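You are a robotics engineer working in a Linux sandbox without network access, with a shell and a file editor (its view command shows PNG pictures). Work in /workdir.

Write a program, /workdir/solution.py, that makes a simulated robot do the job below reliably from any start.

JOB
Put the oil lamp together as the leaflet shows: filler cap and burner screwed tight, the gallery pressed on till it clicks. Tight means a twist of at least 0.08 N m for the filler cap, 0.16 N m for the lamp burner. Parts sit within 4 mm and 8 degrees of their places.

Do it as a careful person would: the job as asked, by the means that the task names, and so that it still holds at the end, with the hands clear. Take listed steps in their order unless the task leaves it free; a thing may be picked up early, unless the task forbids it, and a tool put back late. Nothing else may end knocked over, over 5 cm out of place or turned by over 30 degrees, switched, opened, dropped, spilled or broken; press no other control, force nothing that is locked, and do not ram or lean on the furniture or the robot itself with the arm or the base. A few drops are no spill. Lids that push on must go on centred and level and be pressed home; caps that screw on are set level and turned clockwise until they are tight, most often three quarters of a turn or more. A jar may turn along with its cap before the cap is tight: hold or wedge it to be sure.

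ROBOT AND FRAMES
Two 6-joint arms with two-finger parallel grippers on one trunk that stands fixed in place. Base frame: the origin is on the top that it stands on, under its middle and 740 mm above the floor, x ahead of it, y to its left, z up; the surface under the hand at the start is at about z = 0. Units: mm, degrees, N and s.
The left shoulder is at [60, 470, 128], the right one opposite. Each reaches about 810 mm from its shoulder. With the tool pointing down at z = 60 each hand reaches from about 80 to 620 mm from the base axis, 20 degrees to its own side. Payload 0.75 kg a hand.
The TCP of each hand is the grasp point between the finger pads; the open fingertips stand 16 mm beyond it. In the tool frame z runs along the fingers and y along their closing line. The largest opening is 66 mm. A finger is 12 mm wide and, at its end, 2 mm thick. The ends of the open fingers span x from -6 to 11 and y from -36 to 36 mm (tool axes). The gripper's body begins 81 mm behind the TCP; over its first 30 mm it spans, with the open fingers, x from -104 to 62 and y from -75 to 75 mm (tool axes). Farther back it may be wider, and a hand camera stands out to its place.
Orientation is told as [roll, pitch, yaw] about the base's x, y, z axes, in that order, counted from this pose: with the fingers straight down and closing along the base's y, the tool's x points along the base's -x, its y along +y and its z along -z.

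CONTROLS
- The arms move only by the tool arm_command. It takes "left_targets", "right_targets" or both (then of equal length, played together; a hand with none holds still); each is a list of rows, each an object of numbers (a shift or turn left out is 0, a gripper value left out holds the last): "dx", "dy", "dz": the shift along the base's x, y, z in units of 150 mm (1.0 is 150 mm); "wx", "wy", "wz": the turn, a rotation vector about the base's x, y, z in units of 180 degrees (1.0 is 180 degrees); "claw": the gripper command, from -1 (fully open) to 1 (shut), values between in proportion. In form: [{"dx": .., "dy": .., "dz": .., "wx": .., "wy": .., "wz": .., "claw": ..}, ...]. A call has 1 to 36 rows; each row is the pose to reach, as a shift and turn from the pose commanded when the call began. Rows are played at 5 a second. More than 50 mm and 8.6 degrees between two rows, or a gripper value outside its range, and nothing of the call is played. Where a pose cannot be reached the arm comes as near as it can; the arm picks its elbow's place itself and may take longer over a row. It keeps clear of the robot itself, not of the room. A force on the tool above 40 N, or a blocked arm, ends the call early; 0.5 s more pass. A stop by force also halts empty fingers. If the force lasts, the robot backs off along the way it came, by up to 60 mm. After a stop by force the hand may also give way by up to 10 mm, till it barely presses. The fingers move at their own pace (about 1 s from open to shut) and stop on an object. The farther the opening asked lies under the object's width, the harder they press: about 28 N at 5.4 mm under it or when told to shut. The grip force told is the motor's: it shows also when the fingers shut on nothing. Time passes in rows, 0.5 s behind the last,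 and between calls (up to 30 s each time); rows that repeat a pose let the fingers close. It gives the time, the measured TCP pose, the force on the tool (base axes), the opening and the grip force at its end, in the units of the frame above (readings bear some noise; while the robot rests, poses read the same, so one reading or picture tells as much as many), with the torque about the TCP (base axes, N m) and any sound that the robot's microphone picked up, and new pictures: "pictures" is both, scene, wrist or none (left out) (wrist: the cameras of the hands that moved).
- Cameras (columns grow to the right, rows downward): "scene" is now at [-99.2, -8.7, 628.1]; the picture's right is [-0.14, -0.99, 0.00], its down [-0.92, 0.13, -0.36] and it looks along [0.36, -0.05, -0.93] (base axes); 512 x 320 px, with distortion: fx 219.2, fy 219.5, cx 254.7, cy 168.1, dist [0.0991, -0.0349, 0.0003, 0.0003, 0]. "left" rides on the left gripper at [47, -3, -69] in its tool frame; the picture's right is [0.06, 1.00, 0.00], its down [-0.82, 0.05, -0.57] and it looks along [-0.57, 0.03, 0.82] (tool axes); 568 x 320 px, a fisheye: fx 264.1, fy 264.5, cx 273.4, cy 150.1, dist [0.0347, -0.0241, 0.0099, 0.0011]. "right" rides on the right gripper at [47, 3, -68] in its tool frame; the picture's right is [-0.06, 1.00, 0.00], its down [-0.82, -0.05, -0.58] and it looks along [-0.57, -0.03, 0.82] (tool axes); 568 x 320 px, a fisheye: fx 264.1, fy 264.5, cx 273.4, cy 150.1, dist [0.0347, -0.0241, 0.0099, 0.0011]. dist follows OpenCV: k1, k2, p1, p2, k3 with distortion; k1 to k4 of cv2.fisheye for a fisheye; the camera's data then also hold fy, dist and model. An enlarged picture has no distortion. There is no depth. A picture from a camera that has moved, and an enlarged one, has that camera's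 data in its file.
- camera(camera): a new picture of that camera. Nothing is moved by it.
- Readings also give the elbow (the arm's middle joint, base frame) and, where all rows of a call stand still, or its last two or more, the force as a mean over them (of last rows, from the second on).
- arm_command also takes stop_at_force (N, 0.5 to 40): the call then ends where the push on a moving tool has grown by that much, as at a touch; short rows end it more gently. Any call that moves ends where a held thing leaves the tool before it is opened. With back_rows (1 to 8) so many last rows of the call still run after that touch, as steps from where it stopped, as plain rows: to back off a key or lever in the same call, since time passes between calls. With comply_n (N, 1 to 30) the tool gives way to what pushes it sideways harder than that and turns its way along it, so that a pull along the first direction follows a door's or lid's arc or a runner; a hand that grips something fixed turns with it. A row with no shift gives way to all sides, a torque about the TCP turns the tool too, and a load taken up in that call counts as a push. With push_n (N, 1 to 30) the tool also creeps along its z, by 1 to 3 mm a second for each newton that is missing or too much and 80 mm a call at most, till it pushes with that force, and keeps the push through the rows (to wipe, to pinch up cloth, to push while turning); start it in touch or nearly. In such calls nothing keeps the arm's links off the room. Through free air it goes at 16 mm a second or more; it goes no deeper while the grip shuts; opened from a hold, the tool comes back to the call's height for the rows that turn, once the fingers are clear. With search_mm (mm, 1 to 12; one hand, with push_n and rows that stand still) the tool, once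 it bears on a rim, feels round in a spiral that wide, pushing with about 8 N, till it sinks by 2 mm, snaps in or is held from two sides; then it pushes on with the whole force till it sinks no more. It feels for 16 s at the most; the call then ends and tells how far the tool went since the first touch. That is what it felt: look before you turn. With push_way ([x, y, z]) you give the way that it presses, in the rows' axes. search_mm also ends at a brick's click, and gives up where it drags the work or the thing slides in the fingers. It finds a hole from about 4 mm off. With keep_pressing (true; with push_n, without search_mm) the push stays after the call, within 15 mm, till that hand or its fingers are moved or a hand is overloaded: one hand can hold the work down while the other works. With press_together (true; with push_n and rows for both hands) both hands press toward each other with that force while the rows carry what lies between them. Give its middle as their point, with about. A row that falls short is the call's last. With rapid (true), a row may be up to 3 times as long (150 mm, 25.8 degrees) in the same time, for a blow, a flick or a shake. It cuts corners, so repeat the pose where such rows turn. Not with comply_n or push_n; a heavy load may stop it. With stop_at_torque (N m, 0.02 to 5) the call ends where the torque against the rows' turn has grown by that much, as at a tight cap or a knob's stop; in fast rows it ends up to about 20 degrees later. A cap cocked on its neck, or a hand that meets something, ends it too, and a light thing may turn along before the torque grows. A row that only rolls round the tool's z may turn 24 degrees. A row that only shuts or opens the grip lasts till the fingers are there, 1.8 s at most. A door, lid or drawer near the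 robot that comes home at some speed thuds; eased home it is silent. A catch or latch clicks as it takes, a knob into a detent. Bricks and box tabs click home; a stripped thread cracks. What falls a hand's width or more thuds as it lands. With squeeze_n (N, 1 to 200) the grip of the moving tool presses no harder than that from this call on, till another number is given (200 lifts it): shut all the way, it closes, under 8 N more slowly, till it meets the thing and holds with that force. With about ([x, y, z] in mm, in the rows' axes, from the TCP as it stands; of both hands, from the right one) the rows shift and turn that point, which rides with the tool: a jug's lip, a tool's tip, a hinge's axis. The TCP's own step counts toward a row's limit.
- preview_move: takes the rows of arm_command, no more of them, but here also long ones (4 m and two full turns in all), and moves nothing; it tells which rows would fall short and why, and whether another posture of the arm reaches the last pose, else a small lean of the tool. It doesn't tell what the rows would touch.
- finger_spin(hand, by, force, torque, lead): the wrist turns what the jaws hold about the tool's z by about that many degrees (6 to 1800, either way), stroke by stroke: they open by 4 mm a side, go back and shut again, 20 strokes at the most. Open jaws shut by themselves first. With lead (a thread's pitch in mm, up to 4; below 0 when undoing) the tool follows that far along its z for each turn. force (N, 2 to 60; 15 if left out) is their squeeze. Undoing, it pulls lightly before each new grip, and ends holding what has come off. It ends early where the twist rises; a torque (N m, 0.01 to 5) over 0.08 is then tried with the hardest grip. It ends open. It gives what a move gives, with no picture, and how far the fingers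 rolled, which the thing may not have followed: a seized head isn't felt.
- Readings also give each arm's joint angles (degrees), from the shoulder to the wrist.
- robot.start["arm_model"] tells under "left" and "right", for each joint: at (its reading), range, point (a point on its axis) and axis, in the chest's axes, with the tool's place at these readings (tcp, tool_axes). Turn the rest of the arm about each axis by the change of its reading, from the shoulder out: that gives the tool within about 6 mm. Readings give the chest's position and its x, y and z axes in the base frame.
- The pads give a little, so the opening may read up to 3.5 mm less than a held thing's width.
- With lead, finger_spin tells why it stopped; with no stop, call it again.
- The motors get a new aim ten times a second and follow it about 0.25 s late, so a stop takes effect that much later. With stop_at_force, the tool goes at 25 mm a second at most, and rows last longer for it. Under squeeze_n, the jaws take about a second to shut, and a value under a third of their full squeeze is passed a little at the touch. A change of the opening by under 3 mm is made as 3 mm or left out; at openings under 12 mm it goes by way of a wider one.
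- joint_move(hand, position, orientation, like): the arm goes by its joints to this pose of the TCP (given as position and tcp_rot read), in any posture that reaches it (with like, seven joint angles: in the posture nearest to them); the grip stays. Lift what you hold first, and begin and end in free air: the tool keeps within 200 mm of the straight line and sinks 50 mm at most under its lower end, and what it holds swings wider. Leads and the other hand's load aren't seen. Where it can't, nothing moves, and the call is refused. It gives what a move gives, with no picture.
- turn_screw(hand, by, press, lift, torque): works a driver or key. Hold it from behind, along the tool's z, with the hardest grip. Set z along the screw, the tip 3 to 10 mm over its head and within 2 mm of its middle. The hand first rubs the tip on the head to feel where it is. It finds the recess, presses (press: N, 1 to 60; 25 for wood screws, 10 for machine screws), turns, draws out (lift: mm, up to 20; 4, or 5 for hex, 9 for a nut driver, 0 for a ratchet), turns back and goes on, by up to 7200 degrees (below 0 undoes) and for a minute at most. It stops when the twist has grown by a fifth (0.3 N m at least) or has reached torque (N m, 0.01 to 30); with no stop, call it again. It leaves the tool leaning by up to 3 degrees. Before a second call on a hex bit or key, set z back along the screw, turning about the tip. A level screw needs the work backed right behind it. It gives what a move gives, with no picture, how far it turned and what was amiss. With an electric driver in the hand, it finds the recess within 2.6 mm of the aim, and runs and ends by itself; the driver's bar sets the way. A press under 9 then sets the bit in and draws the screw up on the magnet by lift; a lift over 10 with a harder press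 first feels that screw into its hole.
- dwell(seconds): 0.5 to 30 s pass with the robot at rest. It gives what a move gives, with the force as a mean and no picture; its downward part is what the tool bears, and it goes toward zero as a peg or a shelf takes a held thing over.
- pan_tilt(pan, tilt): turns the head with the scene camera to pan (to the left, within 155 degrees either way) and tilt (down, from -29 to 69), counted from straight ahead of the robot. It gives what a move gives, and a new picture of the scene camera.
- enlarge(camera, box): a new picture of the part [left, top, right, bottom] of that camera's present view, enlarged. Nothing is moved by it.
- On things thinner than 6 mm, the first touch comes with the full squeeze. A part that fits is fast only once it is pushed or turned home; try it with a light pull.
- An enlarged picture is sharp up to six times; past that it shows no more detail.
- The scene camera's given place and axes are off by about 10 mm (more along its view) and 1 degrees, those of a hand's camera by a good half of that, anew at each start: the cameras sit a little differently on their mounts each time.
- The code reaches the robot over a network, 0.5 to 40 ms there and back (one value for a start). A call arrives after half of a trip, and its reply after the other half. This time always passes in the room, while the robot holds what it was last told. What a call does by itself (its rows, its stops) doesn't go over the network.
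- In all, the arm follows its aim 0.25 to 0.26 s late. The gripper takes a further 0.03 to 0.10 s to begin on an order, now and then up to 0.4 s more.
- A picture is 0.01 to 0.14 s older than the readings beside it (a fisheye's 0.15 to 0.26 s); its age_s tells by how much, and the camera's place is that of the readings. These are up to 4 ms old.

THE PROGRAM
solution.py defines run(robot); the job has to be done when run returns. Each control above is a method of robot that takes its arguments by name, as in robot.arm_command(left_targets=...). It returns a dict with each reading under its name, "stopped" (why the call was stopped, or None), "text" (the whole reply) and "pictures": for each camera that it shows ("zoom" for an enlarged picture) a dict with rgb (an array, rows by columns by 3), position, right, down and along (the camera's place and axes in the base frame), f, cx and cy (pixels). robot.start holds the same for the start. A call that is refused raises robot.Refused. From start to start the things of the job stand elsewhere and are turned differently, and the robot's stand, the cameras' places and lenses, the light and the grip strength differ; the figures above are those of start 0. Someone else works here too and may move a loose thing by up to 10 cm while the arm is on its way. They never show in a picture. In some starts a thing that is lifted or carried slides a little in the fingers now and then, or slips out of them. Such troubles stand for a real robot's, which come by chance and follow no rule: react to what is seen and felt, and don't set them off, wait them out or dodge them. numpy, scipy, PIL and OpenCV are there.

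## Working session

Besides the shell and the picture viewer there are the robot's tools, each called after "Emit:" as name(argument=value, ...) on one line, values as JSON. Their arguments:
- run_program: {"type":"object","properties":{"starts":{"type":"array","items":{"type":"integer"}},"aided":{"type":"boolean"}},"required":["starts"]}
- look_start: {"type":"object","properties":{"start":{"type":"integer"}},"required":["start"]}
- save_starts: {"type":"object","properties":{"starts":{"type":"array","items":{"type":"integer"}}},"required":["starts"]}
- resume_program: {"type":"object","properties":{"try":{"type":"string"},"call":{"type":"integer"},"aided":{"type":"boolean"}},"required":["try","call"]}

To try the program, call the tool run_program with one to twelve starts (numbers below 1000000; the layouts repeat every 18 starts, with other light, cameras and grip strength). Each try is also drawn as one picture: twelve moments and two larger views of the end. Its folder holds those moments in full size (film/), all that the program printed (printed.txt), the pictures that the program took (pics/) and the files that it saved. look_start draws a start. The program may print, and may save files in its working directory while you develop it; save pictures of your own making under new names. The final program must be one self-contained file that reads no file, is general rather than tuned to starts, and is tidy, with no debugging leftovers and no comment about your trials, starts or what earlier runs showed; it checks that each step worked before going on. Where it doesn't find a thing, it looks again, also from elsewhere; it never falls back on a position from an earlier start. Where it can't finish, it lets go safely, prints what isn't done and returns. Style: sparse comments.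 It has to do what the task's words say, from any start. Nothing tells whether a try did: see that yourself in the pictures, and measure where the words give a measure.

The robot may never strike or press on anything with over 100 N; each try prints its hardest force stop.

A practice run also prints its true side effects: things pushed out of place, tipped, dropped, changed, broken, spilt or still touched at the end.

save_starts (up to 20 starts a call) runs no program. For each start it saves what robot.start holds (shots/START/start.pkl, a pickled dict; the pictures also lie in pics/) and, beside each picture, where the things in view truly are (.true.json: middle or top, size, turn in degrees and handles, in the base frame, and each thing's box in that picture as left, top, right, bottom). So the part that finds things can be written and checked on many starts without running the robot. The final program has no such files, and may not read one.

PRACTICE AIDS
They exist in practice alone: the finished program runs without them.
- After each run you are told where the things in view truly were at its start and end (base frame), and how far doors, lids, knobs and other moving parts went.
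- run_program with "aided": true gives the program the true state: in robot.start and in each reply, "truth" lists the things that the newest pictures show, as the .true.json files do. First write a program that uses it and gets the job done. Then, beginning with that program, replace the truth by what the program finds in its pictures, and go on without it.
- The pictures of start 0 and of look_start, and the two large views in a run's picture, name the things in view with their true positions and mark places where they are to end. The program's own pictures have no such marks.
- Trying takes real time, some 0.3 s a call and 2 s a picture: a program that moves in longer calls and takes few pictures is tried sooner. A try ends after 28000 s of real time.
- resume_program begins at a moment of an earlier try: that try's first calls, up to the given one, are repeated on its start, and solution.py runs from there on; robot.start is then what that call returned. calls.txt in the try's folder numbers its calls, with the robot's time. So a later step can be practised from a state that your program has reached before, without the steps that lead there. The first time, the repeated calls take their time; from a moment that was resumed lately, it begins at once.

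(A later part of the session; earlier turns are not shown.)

Emit:
run_program(starts=[18,19,21,23,25,26,28,30], aided=true)

```text
start 18: the program ran to its end; ended at 1819 s after 1380 calls; force stops 0; side effects: none; picture: runs/048_start18/film.png
truly, at the start (base frame, mm): iron lamp stand middle [244.0, -6.0, 13.0], turned -98.0 degrees; brass lamp font middle [114.0, 200.0, 30.0], turned -25.0 degrees; shade ring middle [308.0, 244.0, 6.0], turned -100.0 degrees; round wick middle [99.0, -141.0, 13.0], turned -26.0 degrees; flame spreader middle [379.0, -199.0, 16.0], turned 174.0 degrees; glass chimney middle [92.0, -231.0, 75.0], turned -21.0 degrees; green lamp shade middle [352.0, -330.0, 44.0], turned 121.0 degrees; filler cap middle [367.0, -88.0, 8.0], turned 21.0 degrees; lamp burner middle [235.0, -176.0, 14.0], turned 160.0 degrees; chimney gallery middle [212.0, -393.0, 14.0], turned -97.0 degrees; drilled block middle [383.0, 80.0, 10.0], turned -90.0 degrees; oil lamp leaflet middle [554.0, 183.0, 133.0], turned -94.0 degrees
truly, at the end (base frame, mm): iron lamp stand middle [244.0, -6.0, 13.0], turned -98.0 degrees; brass lamp font middle [243.0, -5.0, 40.0], turned -84.0 degrees; shade ring middle [244.0, -5.0, 96.0], turned 177.0 degrees; round wick middle [244.0, -5.0, 123.0], turned 157.0 degrees; flame spreader middle [244.0, -5.0, 132.0], turned 72.0 degrees; glass chimney middle [243.0, -5.0, 188.0], turned -109.0 degrees; green lamp shade middle [352.0, -330.0, 44.0], turned 121.0 degrees; filler cap middle [249.0, -55.0, 66.0], turned 141.0 degrees; lamp burner middle [244.0, 2.0, 100.0], turned 173.0 degrees; chimney gallery middle [243.0, -5.0, 114.0], turned -37.0 degrees; drilled block middle [383.0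, 80.0, 10.0], turned -90.0 degrees; oil lamp leaflet middle [554.0, 183.0, 133.0], turned -94.0 degrees
DROP font d84 z59 -> r115 t15 z[-6.0, 96.0] [60]
  retr fon x1 t15 d1 t15 [63-77]
DROP cap d50 z90 -> r150 t180 z[0.0, 15.0] [150]
  retr cap x1 t180 d1 t180 [153-167]
   >> 347 arm_command heard: thud
DROP burner d76 z92 -> r221 t109 z[-29.0, 57.0] [351]
  retr bur x1 t109 d8 t109 [354-368]
DROP ring d88 z146 -> r92 t30 z[-9.0, 80.0] [471]
  retr rin x1 t30 d1 t29 [474-488]
DROP wick d27 z155 -> r38 t75 z[78.0, 113.0] [564]
  retr wic x2 t75 d1 t75 [567-592]
~[607] the fingers missed the wick.
  retr wic x2 t76 d2 t76 [611-632]
~[645] the fingers missed the wick.
  retr wic x2 t76 d2 t77 [649-677]
~[698] the fingers missed the wick.
  retr wic x2 t79 d2 t78 [702-723]
~[740] the fingers missed the wick.
  retr wic x2 t83 d3 t82 [744-765]
~[782] the fingers missed the wick.
  retr wic x2 t84 d4 t79 [786-807]
~[830] the fingers missed the wick.
The left hand could not draw back: out of the left arm's reach.
  retr wic x1 t90 d1 t89 [833-847]
   >> 952 arm_command heard: thud
DROP spreader d25 z155 -> r281 t79 z[-9.0, 22.0] [956]
  retr spr x1 t79 d2 t79 [959-973]
   >> 1043 arm_command heard: thud
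DROP gallery d73 z166 -> r241 t0 z[0.0, 28.0] [1047]
  retr gal x1 t0 d2 t0 [1050-1064]
   >> 1187 arm_command heard: thud
DROP chimney d26 z170 -> r107 t38 z[-8.0, 152.0] [1191]
  retr chi x1 t38 d0 t38 [1194-1208]
~[1312] the chimney caught on the way down.

start 19: the program ran to its end; ended at 1598 s after 1148 calls; force stops 0; side effects: lamp shade is still touched; lamp carrier was dropped, not set down; lamp shade was dropped, not set down; lamp chimney was dropped, not set down; picture: runs/048_start19/film.png
truly, at the start (base frame, mm): iron lamp stand middle [175.0, 60.0, 13.0], turned -88.0 degrees; brass lamp font middle [-26.0, 303.0, 30.0], turned 95.0 degrees; shade ring middle [196.0, 338.0, 6.0], turned -83.0 degrees; round wick middle [354.0, -52.0, 13.0], turned -55.0 degrees; flame spreader middle [202.0, -69.0, 16.0], turned 84.0 degrees; glass chimney middle [-159.0, -80.0, 75.0], turned 72.0 degrees; green lamp shade middle [227.0, -208.0, 44.0], turned 96.0 degrees; filler cap middle [49.0, 68.0, 8.0], turned -126.0 degrees; lamp burner middle [22.0, -105.0, 14.0], turned -152.0 degrees; chimney gallery middle [30.0, -291.0, 14.0], turned -161.0 degrees; drilled block middle [283.0, 180.0, 10.0], turned -90.0 degrees; oil lamp leaflet middle [456.0, 340.0, 133.0], turned -92.0 degrees
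truly, at the end (base frame, mm): iron lamp stand middle [175.0, 61.0, 13.0], turned -88.0 degrees; brass lamp font middle [176.0, 62.0, 40.0], turned -104.0 degrees; shade ring middle [176.0, 63.0, 95.0], turned -30.0 degrees; round wick middle [176.0, 62.0, 122.0], turned 22.0 degrees; flame spreader middle [176.0, 62.0, 132.0], turned -2.0 degrees; glass chimney middle [176.0, 62.0, 188.0], turned -62.0 degrees; green lamp shade middle [-55.0, -357.0, 64.0], turned 144.0 degrees; filler cap middle [164.0, 13.0, 66.0], turned -118.0 degrees; lamp burner middle [181.0, 57.0, 99.0], turned 42.0 degrees; chimney gallery middle [176.0, 62.0, 114.0], turned -61.0 degrees; oil lamp leaflet middle [456.0, 340.0, 133.0], turned -92.0 degrees; drilled block middle [283.0, 180.0, 10.0], turned -90.0 degrees
DROP font d13 z62 -> r38 t0 z[26.0, 86.0] [62]
  retr fon x1 t0 d0 t1 [65-79]
DROP cap d72 z73 -> r106 t0 z[0.0, 15.0] [153]
  retr cap x1 t0 d1 t0 [156-170]
DROP burner d27 z102 -> r289 t40 z[-18.0, 80.0] [296]
  retr bur x1 t40 d6 t41 [299-313]
~[412] stopped in row 8 (left hand): the held thing left the tool.
  retr rin x1 t0 d1 t0 [416-431]
DROP ring d52 z153 -> r95 t29 z[-7.0, 77.0] [456]
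  retr rin x1 t29 d1 t29 [459-473]
~[492] stopped in row 8 (left hand): the held thing left the tool.
  retr rin x1 t27 d1 t27 [495-509]
   >> 581 arm_command heard: thud
DROP wick d51 z158 -> r149 t90 z[-3.0, 25.0] [585]
  retr wic x1 t90 d2 t91 [588-602]
DROP spreader d46 z145 -> r237 t79 z[-10.0, 23.0] [707]
  retr spr x1 t79 d1 t79 [710-724]
~[782] things have been moved.
DROP gallery d50 z170 -> r338 t0 z[0.0, 28.0] [808]
  retr gal x1 t0 d1 t0 [811-825]
  retr chi x1 t0 d2 t0 [926-940]
~[940] things have been moved.
   >> 961 arm_command heard: thud
DROP chimney d75 z171 -> r246 t95 z[-15.0, 59.0] [965]
  retr chi x1 t95 d2 t94 [968-982]
   >> 1101 arm_command heard: thud, thud
DROP shade d74 z288 -> r477 t80 z[-11.0, 139.0] [1105]
  retr sha x1 t80 d2 t80 [1108-1122]
~[1123] no way to reach the shade.
~[1126] no way to reach the shade.
~[1130] no way to reach the shade.
~[1133] no way to reach the shade.
~[1136] no way to reach the shade.
~[1139] no way to reach the shade.
   FAIL shade no way to reach the shade 1142 238

start 21: the program ran to its end; ended at 1589 s after 1121 calls; force stops 1, the hardest at 54 N; side effects: lamp shade is still touched; picture: runs/048_start21/film.png
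truly, at the start (base frame, mm): iron lamp stand middle [234.0, 68.0, 13.0], turned -10.0 degrees; brass lamp font middle [185.0, 272.0, 30.0], turned 152.0 degrees; shade ring middle [384.0, 269.0, 6.0], turned -98.0 degrees; round wick middle [462.0, -13.0, 13.0], turned 112.0 degrees; flame spreader middle [380.0, 152.0, 16.0], turned -176.0 degrees; glass chimney middle [531.0, -45.0, 75.0], turned -143.0 degrees; green lamp shade middle [485.0, -220.0, 44.0], turned 176.0 degrees; filler cap middle [279.0, -64.0, 8.0], turned 146.0 degrees; lamp burner middle [296.0, -360.0, 14.0], turned -66.0 degrees; chimney gallery middle [350.0, -182.0, 14.0], turned 56.0 degrees; drilled block middle [433.0, 130.0, 10.0], turned -90.0 degrees; oil lamp leaflet middle [593.0, 242.0, 133.0], turned -90.0 degrees
truly, at the end (base frame, mm): iron lamp stand middle [234.0, 68.0, 13.0], turned -10.0 degrees; brass lamp font middle [234.0, 67.0, 40.0], turned 122.0 degrees; shade ring middle [234.0, 67.0, 96.0], turned -144.0 degrees; round wick middle [234.0, 67.0, 123.0], turned 156.0 degrees; flame spreader middle [235.0, 67.0, 132.0], turned -167.0 degrees; glass chimney middle [234.0, 66.0, 188.0], turned -70.0 degrees; green lamp shade middle [215.0, -522.0, 46.0], turned 160.0 degrees; filler cap middle [208.0, 109.0, 66.0], turned -167.0 degrees; lamp burner middle [231.0, 61.0, 100.0], turned -30.0 degrees; chimney gallery middle [234.0, 67.0, 114.0], turned -27.0 degrees
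ps so far: 1, the hardest at 54 N
   >> 1068 arm_command stops so far: 1, the hardest at 54 N
   >> 1069 arm_command stops so far: 1, the hardest at 54 N
   >> 1070 arm_command stops so far: 1, the hardest at 54 N
   >> 1071 arm_command stops so far: 1, the hardest at 54 N
   >> 1072 arm_command stops so far: 1, the hardest at 54 N
   >> 1073 arm_command stops so far: 1, the hardest at 54 N
   >> 1074 arm_command stops so far: 1, the hardest at 54 N
   >> 1075 arm_command stops so far: 1, the hardest at 54 N
   >> 1076 arm_command heard: thud | stops so far: 1, the hardest at 54 N
   >> 1077 arm_command stops so far: 1, the hardest at 54 N
   >> 1079 arm_command stops so far: 1, the hardest at 54 N
DROP shade d53 z285 -> r590 t115 z[-47.0, 139.0] [1080]
   >> 1081 arm_command stops so far: 1, the hardest at 54 N
   >> 1082 arm_command stops so far: 1, the hardest at 54 N
   >> 1083 arm_command stops so far: 1, the hardest at 54 N
   >> 1084 arm_command stops so far: 1, the hardest at 54 N
   >> 1085 pan_tilt stops so far: 1, the hardest at 54 N
   >> 1092 arm_command stops so far: 1, the hardest at 54 N
   >> 1094 arm_command stops so far: 1, the hardest at 54 N
  retr sha x1 t115 d11 t116 [1083-1097]
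~[1098] no way to reach the shade.
   >> 1099 arm_command stops so far: 1, the hardest at 54 N
   >> 1100 arm_command stops so far: 1, the hardest at 54 N
~[1101] no way to reach the shade.
   >> 1102 arm_command stops so far: 1, the hardest at 54 N
   >> 1103 arm_command stops so far: 1, the hardest at 54 N
~[1104] no way to reach the shade.
   >> 1105 arm_command stops so far: 1, the hardest at 54 N
   >> 1106 arm_command stops so far: 1, the hardest at 54 N
~[1107] no way to reach the shade.
   >> 1108 arm_command stops so far: 1, the hardest at 54 N
   >> 1109 arm_command stops so far: 1, the hardest at 54 N
~[1110] no way to reach the shade.
   >> 1111 arm_command stops so far: 1, the hardest at 54 N
   >> 1112 arm_command stops so far: 1, the hardest at 54 N
~[1113] no way to reach the shade.
   >> 1114 arm_command stops so far: 1, the hardest at 54 N
   >> 1115 arm_command stops so far: 1, the hardest at 54 N
   FAIL shade no way to reach the shade 1116 226
   >> 1117 arm_command stops so far: 1, the hardest at 54 N
   >> 1118 arm_command stops so far: 1, the hardest at 54 N
   >> 1119 arm_command stops so far: 1, the hardest at 54 N
   >> 1120 arm_command stops so far: 1, the hardest at 54 N
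   >> 1121 arm_command stops so far: 1, the hardest at 54 N

start 23: the program ran to its end; ended at 1802 s after 1092 calls; force stops 0; side effects: none; picture: runs/048_start23/film.png
truly, at the start (base frame, mm): iron lamp stand middle [316.0, -46.0, 13.0], turned -89.0 degrees; brass lamp font middle [209.0, 153.0, 30.0], turned -19.0 degrees; shade ring middle [406.0, 272.0, 6.0], turned -10.0 degrees; round wick middle [441.0, -75.0, 13.0], turned -97.0 degrees; flame spreader middle [421.0, 104.0, 16.0], turned 43.0 degrees; glass chimney middle [218.0, -294.0, 75.0], turned 44.0 degrees; green lamp shade middle [490.0, -294.0, 44.0], turned 20.0 degrees; filler cap middle [463.0, 26.0, 8.0], turned 37.0 degrees; lamp burner middle [140.0, -124.0, 14.0], turned -91.0 degrees; chimney gallery middle [566.0, -143.0, 14.0], turned -123.0 degrees; drilled block middle [483.0, 80.0, 10.0], turned -90.0 degrees; oil lamp leaflet middle [641.0, 299.0, 133.0], turned -89.0 degrees
truly, at the end (base frame, mm): iron lamp stand middle [316.0, -46.0, 13.0], turned -89.0 degrees; brass lamp font middle [317.0, -45.0, 40.0], turned -86.0 degrees; shade ring middle [317.0, -44.0, 96.0], turned -54.0 degrees; round wick middle [318.0, -45.0, 123.0], turned -40.0 degrees; flame spreader middle [318.0, -45.0, 132.0], turned 28.0 degrees; glass chimney middle [218.0, -294.0, 75.0], turned 44.0 degrees; green lamp shade middle [490.0, -294.0, 44.0], turned 20.0 degrees; filler cap middle [321.0, -95.0, 66.0], turned -103.0 degrees; lamp burner middle [324.0, -44.0, 100.0], turned 101.0 degrees; chimney gallery middle [317.0, -45.0, 114.0], turned -53.0 degrees; drilled block middle [483.0, 80.0, 10.0], turned -90.0 degrees
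DROP font d36 z61 -> r51 t0 z[26.0, 86.0] [59]
  retr fon x1 t0 d1 t1 [62-76]
DROP cap d64 z80 -> r109 t180 z[0.0, 15.0] [179]
  retr cap x1 t180 d1 t180 [182-196]
DROP burner d47 z89 -> r241 t0 z[0.0, 68.0] [361]
  retr bur x1 t0 d5 t0 [364-378]
DROP ring d49 z155 -> r101 t28 z[-13.0, 81.0] [450]
  retr rin x1 t28 d1 t28 [453-467]
DROP wick d25 z154 -> r35 t47 z[80.0, 118.0] [544]
  retr wic x2 t47 d1 t47 [547-573]
DROP spreader d25 z157 -> r117 t79 z[-10.0, 23.0] [651]
  retr spr x8 t79  [654-757]
~[757] cannot find the spreader.
  retr spr x8 t79  [759-864]
~[864] cannot find the spreader.
  retr spr x2 t79 d1 t66 [866-894]
   >> 968 arm_command heard: thud
DROP gallery d76 z170 -> r147 t0 z[0.0, 28.0] [972]
  retr gal x1 t0 d0 t0 [975-989]

start 25: the program ran to its end; ended at 1093 s after 797 calls; force stops 0; side effects: none; picture: runs/048_start25/film.png
truly, at the start (base frame, mm): iron lamp stand middle [368.0, 53.0, 13.0], turned -91.0 degrees; brass lamp font middle [156.0, 111.0, 30.0], turned 78.0 degrees; shade ring middle [394.0, 367.0, 6.0], turned 173.0 degrees; round wick middle [251.0, -141.0, 13.0], turned 10.0 degrees; flame spreader middle [308.0, 174.0, 16.0], turned -96.0 degrees; glass chimney middle [486.0, -80.0, 75.0], turned 97.0 degrees; green lamp shade middle [412.0, -274.0, 44.0], turned -15.0 degrees; filler cap middle [316.0, -79.0, 8.0], turned 13.0 degrees; lamp burner middle [176.0, -105.0, 14.0], turned -83.0 degrees; chimney gallery middle [528.0, 22.0, 14.0], turned 38.0 degrees; drilled block middle [483.0, 180.0, 10.0], turned -90.0 degrees; oil lamp leaflet middle [662.0, 320.0, 133.0], turned -90.0 degrees
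truly, at the end (base frame, mm): iron lamp stand middle [368.0, 53.0, 13.0], turned -91.0 degrees; brass lamp font middle [369.0, 52.0, 40.0], turned 120.0 degrees; shade ring middle [368.0, 51.0, 96.0], turned 101.0 degrees; round wick middle [369.0, 52.0, 123.0], turned -48.0 degrees; flame spreader middle [369.0, 52.0, 133.0], turned -76.0 degrees; glass chimney middle [486.0, -80.0, 75.0], turned 97.0 degrees; green lamp shade middle [412.0, -274.0, 44.0], turned -15.0 degrees; filler cap middle [344.0, 95.0, 66.0], turned -95.0 degrees; lamp burner middle [362.0, 51.0, 100.0], turned -85.0 degrees; chimney gallery middle [669.0, -14.0, 25.0], turned -75.0 degrees
DROP font d61 z59 -> r107 t17 z[-5.0, 98.0] [58]
  retr fon x1 t17 d2 t17 [61-75]
DROP cap d50 z90 -> r108 t180 z[0.0, 15.0] [173]
  retr cap x1 t180 d1 t180 [176-190]
DROP burner d72 z87 -> r102 t3 z[-2.0, 71.0] [343]
  retr bur x1 t3 d8 t0 [346-360]
DROP ring d84 z146 -> r151 t0 z[0.0, 12.0] [430]
  retr rin x1 t0 d1 t0 [433-447]
  retr spr x1 t79 d1 t79 [500-514]
~[514] things have been moved.
   >> 535 arm_command heard: thud
DROP wick d51 z146 -> r110 t180 z[0.0, 26.0] [539]
  retr wic x1 t180 d1 t0 [542-556]
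DROP spreader d25 z156 -> r143 t79 z[-7.0, 20.0] [663]
  retr spr x1 t79 d0 t80 [666-680]
DROP gallery d52 z170 -> r308 t81 z[-7.0, 58.0] [756]
  retr gal x1 t81 d1 t81 [759-773]
~[774] no way to reach the gallery.
~[777] no way to reach the gallery.
~[780] no way to reach the gallery.
~[783] no way to reach the gallery.
~[786] no way to reach the gallery.
~[789] no way to reach the gallery.
   FAIL gallery no way to reach the gallery 792 156

start 26: the program ran to its end; ended at 1684 s after 1326 calls; force stops 0; side effects: none; picture: runs/048_start26/film.png
truly, at the start (base frame, mm): iron lamp stand middle [282.0, 84.0, 13.0], turned -104.0 degrees; brass lamp font middle [229.0, 334.0, 30.0], turned -58.0 degrees; shade ring middle [413.0, 348.0, 6.0], turned -94.0 degrees; round wick middle [274.0, -322.0, 13.0], turned -137.0 degrees; flame spreader middle [300.0, -112.0, 16.0], turned -65.0 degrees; glass chimney middle [422.0, -28.0, 75.0], turned 95.0 degrees; green lamp shade middle [514.0, -144.0, 44.0], turned 80.0 degrees; filler cap middle [446.0, 33.0, 8.0], turned -125.0 degrees; lamp burner middle [392.0, -114.0, 14.0], turned 56.0 degrees; chimney gallery middle [169.0, -150.0, 14.0], turned -39.0 degrees; drilled block middle [433.0, 180.0, 10.0], turned -90.0 degrees; oil lamp leaflet middle [599.0, 248.0, 133.0], turned -89.0 degrees
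truly, at the end (base frame, mm): iron lamp stand middle [282.0, 84.0, 13.0], turned -103.0 degrees; brass lamp font middle [282.0, 82.0, 40.0], turned -148.0 degrees; shade ring middle [282.0, 82.0, 96.0], turned -92.0 degrees; round wick middle [282.0, 83.0, 123.0], turned 99.0 degrees; flame spreader middle [342.0, 22.0, 7.0], turned 122.0 degrees; glass chimney middle [422.0, -28.0, 75.0], turned 95.0 degrees; green lamp shade middle [514.0, -144.0, 44.0], turned 80.0 degrees; filler cap middle [150.0, -30.0, 8.0], turned 172.0 degrees; lamp burner middle [276.0, 86.0, 100.0], turned -121.0 degrees; chimney gallery middle [169.0, -150.0, 14.0], turned -39.0 degrees; drilled block middle [433.0, 180.0, 10.0], turned -90.0 degrees
DROP font d40 z58 -> r67 t0 z[26.0, 86.0] [59]
  retr fon x1 t0 d1 t1 [62-76]
DROP cap d67 z91 -> r144 t90 z[-2.0, 27.0] [143]
  retr cap x1 t90 d2 t90 [146-160]
~[284] the cap caught on the way down.
~[362] the cap caught on the way down.
~[471] the cap caught on the way down.
~[548] the cap caught on the way down.
~[651] the cap caught on the way down.
~[727] the cap caught on the way down.
   FAIL cap the cap caught on the way down 842 193
DROP burner d26 z92 -> r106 t92 z[-3.0, 60.0] [946]
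  retr bur x1 t92 d7 t91 [949-963]
   >> 992 arm_command left hand out of reach, approached as far as the arm can: row 8 (row 8: the arm would meet the robot's body; short by 6.0 mm and 0.0 degrees)
~[992] the left arm fell short.
   >> 994 arm_command left hand out of reach, approached as far as the arm can: row 1 (row 1: the arm would meet the robot's body; short by 4.0 mm and 1.0 degrees)
The left hand could not draw back: the left arm fell short.
~[999] things have been moved.
DROP ring d27 z158 -> r100 t28 z[-12.0, 81.0] [1070]
  retr rin x1 t28 d1 t28 [1073-1087]
DROP wick d27 z149 -> r35 t72 z[93.0, 122.0] [1168]
  retr wic x2 t72 d1 t73 [1171-1193]
DROP spreader d26 z151 -> r86 t79 z[-9.0, 23.0] [1265]
  retr spr x3 t79 d335 t92 [1268-1301]
~[1302] no way to reach the spreader.
~[1305] no way to reach the spreader.
~[1308] no way to reach the spreader.
~[1311] no way to reach the spreader.
~[1314] no way to reach the spreader.
~[1317] no way to reach the spreader.
   FAIL spreader no way to reach the spreader 1320 286

start 28: the program ran to its end; ended at 1413 s after 1103 calls; force stops 0; side effects: none; picture: runs/048_start28/film.png
truly, at the start (base frame, mm): iron lamp stand middle [313.0, 0.0, 13.0], turned -90.0 degrees; brass lamp font middle [102.0, 207.0, 30.0], turned 179.0 degrees; shade ring middle [270.0, 253.0, 6.0], turned 12.0 degrees; round wick middle [172.0, 66.0, 13.0], turned 39.0 degrees; flame spreader middle [430.0, -63.0, 16.0], turned 136.0 degrees; glass chimney middle [512.0, -79.0, 75.0], turned 130.0 degrees; green lamp shade middle [358.0, -221.0, 44.0], turned 89.0 degrees; filler cap middle [188.0, -2.0, 8.0], turned 23.0 degrees; lamp burner middle [131.0, -242.0, 14.0], turned -101.0 degrees; chimney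 gallery middle [139.0, -81.0, 14.0], turned 13.0 degrees; drilled block middle [433.0, 130.0, 10.0], turned -90.0 degrees; oil lamp leaflet middle [583.0, 286.0, 133.0], turned -88.0 degrees
truly, at the end (base frame, mm): iron lamp stand middle [313.0, 0.0, 13.0], turned -90.0 degrees; brass lamp font middle [313.0, -1.0, 40.0], turned 120.0 degrees; shade ring middle [312.0, 0.0, 96.0], turned 4.0 degrees; round wick middle [313.0, -1.0, 123.0], turned 52.0 degrees; flame spreader middle [312.0, 0.0, 133.0], turned -98.0 degrees; glass chimney middle [312.0, -1.0, 189.0], turned 91.0 degrees; green lamp shade middle [313.0, 1.0, 137.0], turned -157.0 degrees; filler cap middle [288.0, 43.0, 66.0], turned 98.0 degrees; chimney gallery middle [313.0, -1.0, 115.0], turned 44.0 degrees; drilled block middle [433.0, 130.0, 10.0], turned -90.0 degrees; oil lamp leaflet middle [583.0, 286.0, 133.0], turned -88.0 degrees
DROP font d86 z60 -> r111 t0 z[26.0, 86.0] [58]
  retr fon x1 t0 d1 t1 [61-75]
DROP cap d51 z88 -> r150 t180 z[0.0, 15.0] [146]
  retr cap x1 t180 d1 t180 [149-163]
DROP burner d70 z81 -> r100 t3 z[-2.0, 71.0] [319]
  retr bur x1 t3 d7 t0 [322-336]
DROP ring d50 z155 -> r85 t41 z[-11.0, 100.0] [413]
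  retr rin x1 t41 d1 t42 [416-430]
   >> 528 arm_command heard: thud
DROP wick d51 z155 -> r145 t90 z[-5.0, 26.0] [532]
  retr wic x1 t90 d1 t88 [535-549]
   >> 657 arm_command heard: thud
DROP spreader d53 z156 -> r108 t79 z[-7.0, 20.0] [661]
  retr spr x1 t79 d1 t79 [664-681]
DROP gallery d26 z169 -> r50 t9 z[87.0, 125.0] [757]
  retr gal x2 t9 d1 t9 [760-783]
DROP chimney d26 z171 -> r112 t40 z[-7.0, 148.0] [919]
  retr chi x1 t40 d1 t40 [922-939]
~[997] the shade is not where it was.
  retr sha x1 t0 d2 t0 [999-1013]
   >> 1033 arm_command heard: thud
DROP shade d79 z285 -> r265 t116 z[-40.0, 132.0] [1037]
  retr sha x1 t116 d1 t116 [1040-1054]

start 30: the program ran to its end; ended at 1681 s after 1345 calls; force stops 0; side effects: lamp chimney was dropped, not set down; lamp shade was dropped, not set down; lamp carrier was dropped, not set down; picture: runs/048_start30/film.png
truly, at the start (base frame, mm): iron lamp stand middle [339.0, -66.0, 13.0], turned -87.0 degrees; brass lamp font middle [252.0, 219.0, 30.0], turned 79.0 degrees; shade ring middle [428.0, 209.0, 6.0], turned -83.0 degrees; round wick middle [170.0, -211.0, 13.0], turned -173.0 degrees; flame spreader middle [127.0, 2.0, 16.0], turned -82.0 degrees; glass chimney middle [388.0, -389.0, 75.0], turned -26.0 degrees; green lamp shade middle [603.0, -218.0, 44.0], turned 160.0 degrees; filler cap middle [349.0, -281.0, 8.0], turned -102.0 degrees; lamp burner middle [508.0, -53.0, 14.0], turned 73.0 degrees; chimney gallery middle [211.0, -295.0, 14.0], turned 140.0 degrees; drilled block middle [483.0, 80.0, 10.0], turned -90.0 degrees; oil lamp leaflet middle [659.0, 172.0, 133.0], turned -91.0 degrees
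truly, at the end (base frame, mm): iron lamp stand middle [339.0, -65.0, 13.0], turned -87.0 degrees; brass lamp font middle [340.0, -64.0, 40.0], turned -167.0 degrees; shade ring middle [340.0, -63.0, 96.0], turned -125.0 degrees; round wick middle [340.0, -63.0, 123.0], turned -17.0 degrees; flame spreader middle [340.0, -63.0, 133.0], turned -19.0 degrees; glass chimney middle [340.0, -64.0, 189.0], turned -157.0 degrees; green lamp shade middle [341.0, -63.0, 137.0], turned -55.0 degrees; filler cap middle [291.0, -75.0, 66.0], turned -99.0 degrees; chimney gallery middle [340.0, -64.0, 115.0], turned -133.0 degrees; drilled block middle [483.0, 80.0, 10.0], turned -90.0 degrees; oil lamp leaflet middle [659.0, 172.0, 133.0], turned -91.0 degrees
DROP font d86 z62 -> r113 t15 z[-5.0, 96.0] [60]
  retr fon x1 t15 d1 t16 [63-77]
DROP cap d50 z84 -> r93 t0 z[0.0, 15.0] [149]
  retr cap x1 t0 d1 t0 [152-167]
DROP burner d75 z79 -> r102 t0 z[0.0, 68.0] [297]
  retr bur x1 t0 d6 t0 [300-314]
DROP ring d21 z157 -> r113 t25 z[-10.0, 75.0] [380]
  retr rin x1 t25 d1 t26 [383-397]
   >> 469 arm_command heard: thud
DROP wick d49 z156 -> r124 t90 z[-3.0, 25.0] [473]
  retr wic x1 t90 d1 t90 [476-491]
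   >> 561 arm_command heard: thud
DROP spreader d62 z129 -> r110 t79 z[-7.0, 20.0] [565]
  retr spr x3 t79 d1 t79 [568-606]
DROP gallery d51 z170 -> r93 t73 z[-3.0, 54.0] [686]
  retr gal x1 t73 d1 t73 [689-703]
   >> 823 arm_command heard: thud
DROP chimney d50 z171 -> r170 t95 z[-15.0, 59.0] [827]
  retr chi x1 t95 d1 t96 [830-844]
~[937] the chimney caught on the way down.
~[1033] the chimney caught on the way down.
~[1163] the chimney caught on the way down.
DROP shade d52 z286 -> r415 t0 z[0.0, 88.0] [1278]
  retr sha x1 t0 d2 t0 [1281-1295]
```

```bash
cd /workdir
cat dev/log.py dev/m2.py; grep -v "stops so far: 1, the hardest at 54 N$" runs/048_start21/printed.txt | cut -c1-220 | head -50; python3 dev/log.py 048_start26 160 290 '^#|ov' | cut -c1-200 | head -70
```

```text
import sys,re,numpy as np
from scipy.spatial.transform import Rotation
run,lo,hi=sys.argv[1],int(sys.argv[2]),int(sys.argv[3]); n=0; flt=sys.argv[4] if len(sys.argv)>4 else ''
for l in open(f'/workdir/runs/{run}/calls.log'):
    m=re.match(r'(\d+) ',l)
    if m: n=int(m[1])
    if lo<=n<=hi:
        l=l.rstrip().replace("arm_command {'left_targets': ",'L').replace("arm_command {'right_targets': ",'R').replace(', ',',').replace('[]','').replace("'",'').replace('; the commanded pose is now the measured one','')
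        if 'enlarge' in l: continue
        if re.search(flt,l): print(l[:230])
import sys,cv2,numpy as np,glob
# m2.py width run:ov[,ov|a-b|glob] ...
w=int(sys.argv[1]); ims=[]
for a in sys.argv[2:]:
    run,items=a.split(':'); run=glob.glob(f'/workdir/runs/{run.replace("_","_start")}')[0]
    for it in items.split(','):
        if it[0].isdigit() and '.' not in it:
            lo,_,hi=it.partition('-'); fs=[f'{run}/ov/{i:03d}.jpg' for i in range(int(lo),int(hi or lo)+1)]
        else: fs=sorted(glob.glob(f'{run}/{it}'))
        for f in fs:
            im=cv2.imread(f)
            if im is None: continue
            s=w/max(im.shape[:2]); im=cv2.resize(im,None,fx=s,fy=s,interpolation=cv2.INTER_AREA if s<1 else cv2.INTER_CUBIC); cv2.putText(im,f.split('/')[-1][:-4],(2,im.shape[0]-5),0,.5,(0,255,255)); ims.append(im)
n=max(1,min(len(ims),1500//w)); rows=[]
for j in range(0,len(ims),n):
    r=ims[j:j+n]; h=max(i.shape[0] for i in r); row=np.zeros((h,n*w,3),np.uint8)
    for k,i in enumerate(r): row[:i.shape[0],k*w:k*w+i.shape[1]]=i
    rows.append(row)
cv2.imwrite('/workdir/pics/a.png',np.vstack(rows))
DROP font d15 z60 -> r41 t0 z[26.0, 86.0] [59]
  retr fon x1 t0 d1 t1 [62-76]
DROP cap d61 z89 -> r158 t0 z[0.0, 15.0] [151]
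  retr cap x1 t0 d2 t0 [154-168]
DROP burner d47 z89 -> r222 t109 z[-29.0, 57.0] [294]
  retr bur x1 t109 d4 t109 [297-314]
DROP ring d26 z152 -> r82 t29 z[-2.0, 93.0] [418]
  retr rin x1 t29 d2 t29 [421-435]
~[497] the wick is not where it was.
  retr wic x1 t0 d5 t0 [500-514]
DROP wick d23 z157 -> r47 t1 z[93.0, 119.0] [535]
  retr wic x2 t1 d1 t0 [538-560]
DROP spreader d50 z155 -> r241 t79 z[-6.0, 19.0] [637]
  retr spr x1 t79 d4 t79 [640-655]
   >> 673 arm_command stops so far: 1, the hardest at 54 N | stopped in row 1 (left hand): the force on the tool passed its limit at 54 N (the readings are from after the stop); the commanded pose is now the measured one
~[673] the fingers missed the spreader.
  retr spr x1 t79 d5 t79 [676-690]
DROP gallery d54 z169 -> r268 t0 z[0.0, 28.0] [763]
  retr gal x1 t0 d5 t0 [766-780]
   >> 797 arm_command stops so far: 1, the hardest at 54 N | stopped in row 6 (left hand): the held thing left the tool; the commanded pose is now the measured one
~[797] stopped in row 6 (left hand): the held thing left the tool.
  retr gal x1 t71 d2 t71 [800-814]
DROP chimney d28 z170 -> r134 t95 z[-15.0, 59.0] [961]
  retr chi x1 t95 d3 t94 [964-978]
~[985] the chimney is not where it was.
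  retr chi x1 t95 d3 t94 [988-1003]
DROP shade d53 z285 -> r590 t115 z[-47.0, 139.0] [1080]
  retr sha x1 t115 d11 t116 [1083-1097]
~[1098] no way to reach the shade.
~[1101] no way to reach the shade.
~[1104] no way to reach the shade.
~[1107] no way to reach the shade.
~[1110] no way to reach the shade.
~[1113] no way to reach the shade.
   FAIL shade no way to reach the shade 1116 226
# grasp cap left 50
   ov43 left f1297 cap97
   ov44 left f1017 cap99
   ov45 left f1183 cap95
# grasp cap left 0
   ov46 left f1260 cap96
   ov47 left f1002 cap94
   ov48 left f892 sta94 fon86 cap94
# joint cap left [ 2.2 39.1  1.5] truth [237.0,59.0,99.0] t180 [91.0,106.0] est [238.   57.8  99.5]
   ov49 left f874 sta93 fon86 cap93
# joint cap left [ 2.8 31.1  1.7] truth [241.0,57.0,91.0] t178 [83.0,99.0] est [242.4  55.7  91.5]
   ov50 right f966 sta100 fon66 cap80
   ov51 right f966 sta100 fon68 cap42
# joint cap right [ 2.8 30.3  0.9] truth [241.0,57.0,91.0] t178 [83.0,99.0] est [242.3  55.5  90.8]
   ov52 left f933 sta93 fon85 cap95
# joint cap left [ 1.9 20.6  2.6] truth [238.0,60.0,80.0] t178 [72.0,88.0] est [239.4  58.4  81.1]
   ov53 right f1110 sta100 fon66 cap96
# joint cap right [ 1.7 21.4  0.6] truth [238.0,60.0,80.0] t178 [72.0,88.0] est [238.8  57.9  82. ]
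   ov54 left f965 sta95 fon86 cap94
# joint cap left [0.5 8.9 0.9] truth [239.0,58.0,68.0] t179 [60.0,76.0] est [239.8  56.4  69.4]
   ov55 right f1293 fon59 cap95
# joint cap right [0.2 9.4 1.2] truth [239.0,58.0,68.0] t179 [60.0,76.0] est [239.6  56.1  70. ]
   ov56 left f896 sta95 fon81 cap95
# joint cap left [ 1.6 23.2  1.5] truth [240.0,59.0,83.0] t180 [75.0,90.0] est [241.4  57.3  83.8]
   ov57 right f1058 fon68 cap98
# joint cap right [ 1.4 23.9  1. ] truth [240.0,59.0,83.0] t180 [75.0,90.0] est [241.2  56.9  84.6]
   ov58 left f957 sta97 fon91 cap95
# joint cap left [0.8 8.6 2.2] truth [240.0,57.0,68.0] t180 [61.0,76.0] est [241.   56.   69.2]
   ov59 right f1300 fon59 cap94
# joint cap right [0.7 9.2 0.9] truth [240.0,57.0,68.0] t180 [61.0,76.0] est [240.6  55.7  69.9]
   ov60 left f913 sta96 fon83 cap95
# joint cap left [ 0.8 21.3  1.4] truth [240.0,58.0,81.0] t179 [73.0,89.0] est [241.1  56.3  81.9]
   ov61 right f1081 fon69 cap94
# joint cap right [ 0.7 21.9  1.2] truth [240.0,58.0,81.0] t179 [73.0,88.0] est [241.   56.   82.5]
   ov62 left f974 sta97 fon89 cap97
# joint cap left [0.8 8.9 0.4] truth [239.0,57.0,68.0] t179 [60.0,76.0] est [239.7  55.5  69.5]
   ov63 right f1287 fon58 cap95
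# joint cap right [0.6 9.3 1.4] truth [239.0,57.0,68.0] t179 [60.0,76.0] est [239.6  55.3  70. ]
   ov64 left f922 sta95 fon87 cap95
# joint cap left [ 3.  22.3  2.8] truth [241.0,55.0,82.0] t179 [74.0,89.0] est [242.   53.6  82.9]
   ov65 right f1058 fon68 cap98
# joint cap right [ 3.1 22.8  1.2] truth [241.0,55.0,82.0] t179 [74.0,89.0] est [241.7  53.2  83.4]
   ov66 left f966 sta97 fon88 cap96
# joint cap left [2.8 8.7 1.2] truth [241.0,55.0,68.0] t179 [60.0,76.0] est [242.   53.4  69.4]
   ov67 right f1287 fon59 cap93
# joint cap right [2.8 9.3 1.4] truth [241.0,55.0,68.0] t179 [61.0,76.0] est [241.7  53.3  70. ]
# recover 67 Traceback (most recent call last): |   File "/workdir/dev/lib.py",line 2440,in persist |     return step() |   File "/workdir/dev/lib.py",line 2453,in step |     self.attempt(name,holds) 
   ov68 left f876 sta90 fon81 cap95
# joint cap left [ 1.  38.2  1.2] truth [240.0,57.0,98.0] t179 [90.0,106.0] est [241.1  55.5  98.8]
```

```bash
cd /workdir && python3 dev/log.py 048_start21 636 715 | sed 's/\[stops so far[^]]*\]//' | cut -c1-170; python3 dev/log.py 048_start21 0 40 '^#' | cut -c1-300
```

```text
636 L2} 862.6 [218.0,117.3,197.0] [-1.5,-0.8,170.4] F [-3.6,5.5,-3.4] T [0.08,-0.01,-0.01] o 0.2 0.1 
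637 camera {camera: scene}
# recover 141 Traceback (most recent call last): |   File "/workdir/dev/lib.py",line 2440,in persist |     return step() |   File "/workdir/dev/lib.py",line 2453,in step 
638 L1} 863.5 [218.6,116.5,198.2] [-1.4,-0.7,170.4] F [-2.3,7.4,-4.5] T [-0.21,-0.11,0.06] o 0.0 25.9 
639 L2} 864.5 [218.9,116.3,201.7] [-1.3,-0.6,170.4] F [-3.9,8.2,-5.4] T [-0.25,-0.08,0.02] o 16.1 0.1 
640 R1} 865.2 [208.0,-447.9,271.0] [4.1,1.6,3.9] F [-2.6,-0.1,-4.8] T [0.01,-0.19,0.02] o 65.8 0.0 
641 L18} 869.4 [262.9,385.5,250.5] [-0.3,1.9,-58.6] F [6.4,-3.3,4.5] T [-0.11,-0.21,-0.04] o 66.0 0.0 
642 L9} 871.8 [198.2,464.7,274.2] [1.0,1.7,3.8] F [5.6,-1.5,4.5] T [0.02,-0.23,-0.03] o 66.0 0.1 
643 pan_tilt {pan: 0.0,tilt: 69.0} 
650 L11} 876.5 [272.2,319.6,155.4] [1.1,1.1,4.1] F [0.8,0.1,4.0] T [0.14,0.22,-0.01] o 66.0 0.1 
   ov142 left f523
652 L16} 880.6 [210.5,371.1,130.7] [-1.3,-18.7,-56.8] F [-0.2,2.6,4.9] T [0.01,0.32,-0.04] o 66.0 0.0 
   ov143 left f594 sta98
   ov144 left f1474 spr93
# examine spreader [255.  303.9   9.5] 48.82319048408107 True
655 camera {camera: scene}
# grasp spreader left 54
657 L25} 890.4 [213.1,295.0,66.6] [-0.6,-25.4,30.9] F [-0.5,-1.9,4.7] T [0.21,0.07,0.13] o 66.0 0.1 
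   ov145 left f1239 spr88
660 L11} 893.4 [230.4,302.1,36.8] [0.0,-26.0,30.3] F [-1.1,-3.1,4.5] T [0.22,0.04,0.15] o 33.1 0.0 
   ov146 left f1009 spr92
662 L1} 894.4 [230.6,301.9,34.3] [-0.1,-26.0,30.3] F [-1.5,-2.0,5.0] T [0.21,0.08,0.12] o 33.1 0.0 
663 L1} 895.2 [230.4,303.4,32.2] [-0.1,-26.1,30.5] F [0.4,-1.3,4.9] T [0.21,0.05,0.16] o 33.1 0.1 
664 L1} 895.9 [230.8,303.3,29.8] [0.0,-26.1,30.4] F [-0.3,-0.6,5.4] T [0.18,0.02,0.18] o 33.1 0.1 
665 L1} 896.7 [231.3,302.6,28.7] [-0.1,-26.1,30.3] F [-1.2,-1.8,4.2] T [0.23,0.04,0.12] o 33.1 0.1 
666 L1} 897.6 [232.5,304.3,26.4] [0.0,-25.8,30.3] F [0.2,-2.2,4.4] T [0.22,0.01,0.07] o 33.1 0.1 
667 L1} 898.4 [232.7,304.0,24.7] [0.0,-25.8,30.3] F [-0.2,-1.3,5.4] T [0.24,0.1,0.1] o 33.1 0.0 
668 L1} 899.1 [232.9,303.9,23.4] [-0.1,-25.8,30.3] F [-0.7,-2.7,5.2] T [0.23,0.02,0.18] o 33.1 0.1 
669 L1} 899.9 [234.7,304.3,21.1] [-0.2,-25.7,30.3] F [-0.4,-2.2,4.6] T [0.19,0.04,0.16] o 33.1 0.0 
670 L1} 900.6 [234.9,304.3,20.6] [-0.2,-25.7,30.3] F [-4.1,-3.2,14.0] T [0.36,0.24,0.25] o 33.1 0.5 
671 L1} 901.4 [235.0,304.1,20.6] [-0.3,-25.7,30.3] F [-8.4,-3.7,25.9] T [0.55,0.48,0.33] o 33.8 2.7 
672 L1} 902.1 [234.9,303.9,20.7] [-0.4,-25.7,30.4] F [-12.9,-3.4,33.1] T [0.72,0.7,0.46] o 34.1 3.5 
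673 L2,squeeze_n: 200} 902.9 [233.6,305.3,21.0] [-0.2,-25.8,29.7] F [-0.6,2.2,-0.1] T [-0.21,-0.03,-0.13] o 32.4 0.0 [stops so far: 1,the hardest at 54 N,stopped in row 1
# recover 146 ne 2393,in attempt |     self.fetch(name) |     ~~~~~~~~~~^^^^^^ |   File "/workdir/dev/lib.py",line 2151,in fetch |     return self.take(name,plan) |      
674 L1} 903.6 [233.1,305.6,20.9] [-0.1,-25.8,29.9] F [-0.9,2.3,-4.4] T [-0.24,0.0,-0.17] o 32.4 0.0 
675 L11} 906.4 [213.0,295.1,71.4] [-0.2,-25.7,30.6] F [1.2,0.5,-7.0] T [-0.27,-0.1,-0.13] o 32.4 0.1 
676 R1} 907.2 [208.0,-448.0,273.1] [4.1,1.4,3.9] F [-3.3,-0.3,-5.6] T [0.0,-0.26,0.01] o 65.8 0.0 
677 L15} 910.7 [195.5,464.6,273.2] [0.9,1.8,4.0] F [1.1,-1.8,-5.8] T [0.03,-0.25,0.08] o 66.0 0.1 
678 pan_tilt {pan: 0.0,tilt: 69.0} 
685 L11} 915.5 [272.5,322.9,157.1] [0.9,0.8,3.8] F [1.5,0.1,5.1] T [0.15,0.19,-0.04] o 66.0 0.1 
   ov147 left f525
687 L24} 921.2 [257.1,255.8,151.6] [-1.9,-36.2,109.8] F [0.6,-1.8,3.8] T [0.18,0.2,0.05] o 66.0 0.0 
   ov148 left f529
   ov149 left f1297 spr93
# examine spreader [255.4 306.1   9.5] 48.82319048408107 True
690 camera {camera: scene}
# grasp spreader left 44
692 L18} 929.4 [217.8,288.4,254.0] [35.3,-7.5,-10.6] F [2.7,-8.2,3.7] T [0.17,0.15,0.12] o 66.0 0.0 
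693 L23} 934.5 [201.5,291.0,65.9] [1.2,35.8,-153.2] F [-1.6,-1.3,4.2] T [0.27,-0.15,0.06] o 66.0 0.2 
   ov150 left f1068 spr86
696 L11} 937.6 [220.8,302.7,34.2] [1.2,36.5,-152.2] F [-1.0,-1.3,3.3] T [0.22,-0.02,0.21] o 33.1 0.1 
   ov151 left f844 spr88
698 L1} 938.6 [221.9,303.0,32.4] [1.0,36.5,-152.3] F [-1.5,-0.4,4.9] T [0.22,-0.06,0.2] o 33.1 0.0 
699 L1} 939.3 [223.0,302.4,30.3] [1.1,36.5,-152.3] F [-0.9,-0.4,3.7] T [0.24,-0.01,0.15] o 33.1 0.0 
700 L1} 940.1 [224.9,302.7,28.3] [1.0,36.5,-152.4] F [-1.8,0.0,4.1] T [0.21,-0.02,0.17] o 33.1 0.1 
701 L1} 940.8 [226.4,301.7,27.4] [1.4,36.2,-152.5] F [-0.8,-2.5,2.9] T [0.2,-0.04,0.16] o 33.1 0.0 
702 L1} 941.6 [227.3,302.2,25.9] [1.2,36.2,-152.6] F [-1.0,-0.5,5.4] T [0.21,-0.06,0.14] o 33.1 0.1 
703 L1} 942.3 [227.6,301.6,24.6] [1.4,36.2,-152.5] F [-0.8,-2.3,5.0] T [0.21,-0.05,0.19] o 33.1 0.0 
704 L1} 943.1 [229.8,302.2,22.1] [1.5,36.4,-152.3] F [0.1,-2.1,3.8] T [0.03,0.04,0.1] o 33.1 0.0 
705 L1} 943.9 [230.1,304.4,20.9] [1.3,36.8,-152.4] F [0.5,-2.3,5.2] T [0.23,-0.07,0.18] o 33.1 0.1 
706 L2,squeeze_n: 200} 944.8 [231.4,305.4,20.5] [1.1,36.8,-152.5] F [-0.4,-1.4,0.6] T [0.19,-0.04,0.13] o 17.5 33.1 
707 L8} 947.0 [230.8,306.9,49.4] [0.5,36.7,-152.5] F [-0.1,1.3,-7.7] T [-0.19,0.06,-0.12] o 17.5 32.6 
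708 L21} 951.9 [234.3,75.5,190.5] [-3.8,-42.1,-83.5] F [-4.8,6.4,-2.5] T [0.16,0.06,-0.13] o 17.5 33.2 
   ov152 left f536 fon83 bur78 rin90 wic92 spr94
# joint spreader left [ 3.2 35.2  3. ] truth [235.0,68.0,168.0] t3 [151.0,185.0] est [244.1  63.6 167.5]
710 R24} 957.7 [190.6,8.0,156.1] [-6.5,-62.4,32.9] F [-1.2,2.0,2.9] T [-0.04,-0.1,-0.26] o 65.8 0.0 
711 L8} 959.9 [236.6,71.5,189.6] [-7.4,-42.5,-81.1] F [1.4,0.7,2.6] T [-0.08,0.02,0.0] o 17.5 33.0 
   ov153 left f523 fon89 bur79 rin88 wic94 spr95
# joint spreader left [ 3.4 34.1  0.7] truth [236.0,64.0,167.0] t0 [150.0,183.0] est [245.6  59.3 166.4]
   ov154 right f767 bur74 rin71 wic83 spr80
   ov155 right f767 bur73 rin71 wic83 spr79
# joint spreader right [ 3.5 34.4  0.8] truth [236.0,64.0,166.0] t0 [150.0,183.0] est [245.5  58.9 166.8]
714 L7} 963.1 [234.8,74.0,184.4] [-7.2,-41.4,-81.0] F [1.2,-0.5,5.4] T [0.19,0.13,-0.19] o 17.5 32.5 
   ov156 left f570 fon81 bur78 rin91 wic95 spr95
# joint spreader left [ 1.4 28.8  0.8] truth [234.0,67.0,161.0] t1 [145.0,178.0] est [243.8  62.3 161.2]
# bearings
# errs {sta: [8.0,-4.0],fon: [10.0,-4.0],cap: [7.0,-5.0],bur: [-0.0,-4.0],rin: [10.0,-5.0],wic: [9.0,-7.0],spr: [10.0,-6.0],gal: [7.0,-6.0],chi: [9.0,-7.0],sha: [7.0,-7.0]}
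# mount font
# grasp font left 0
```

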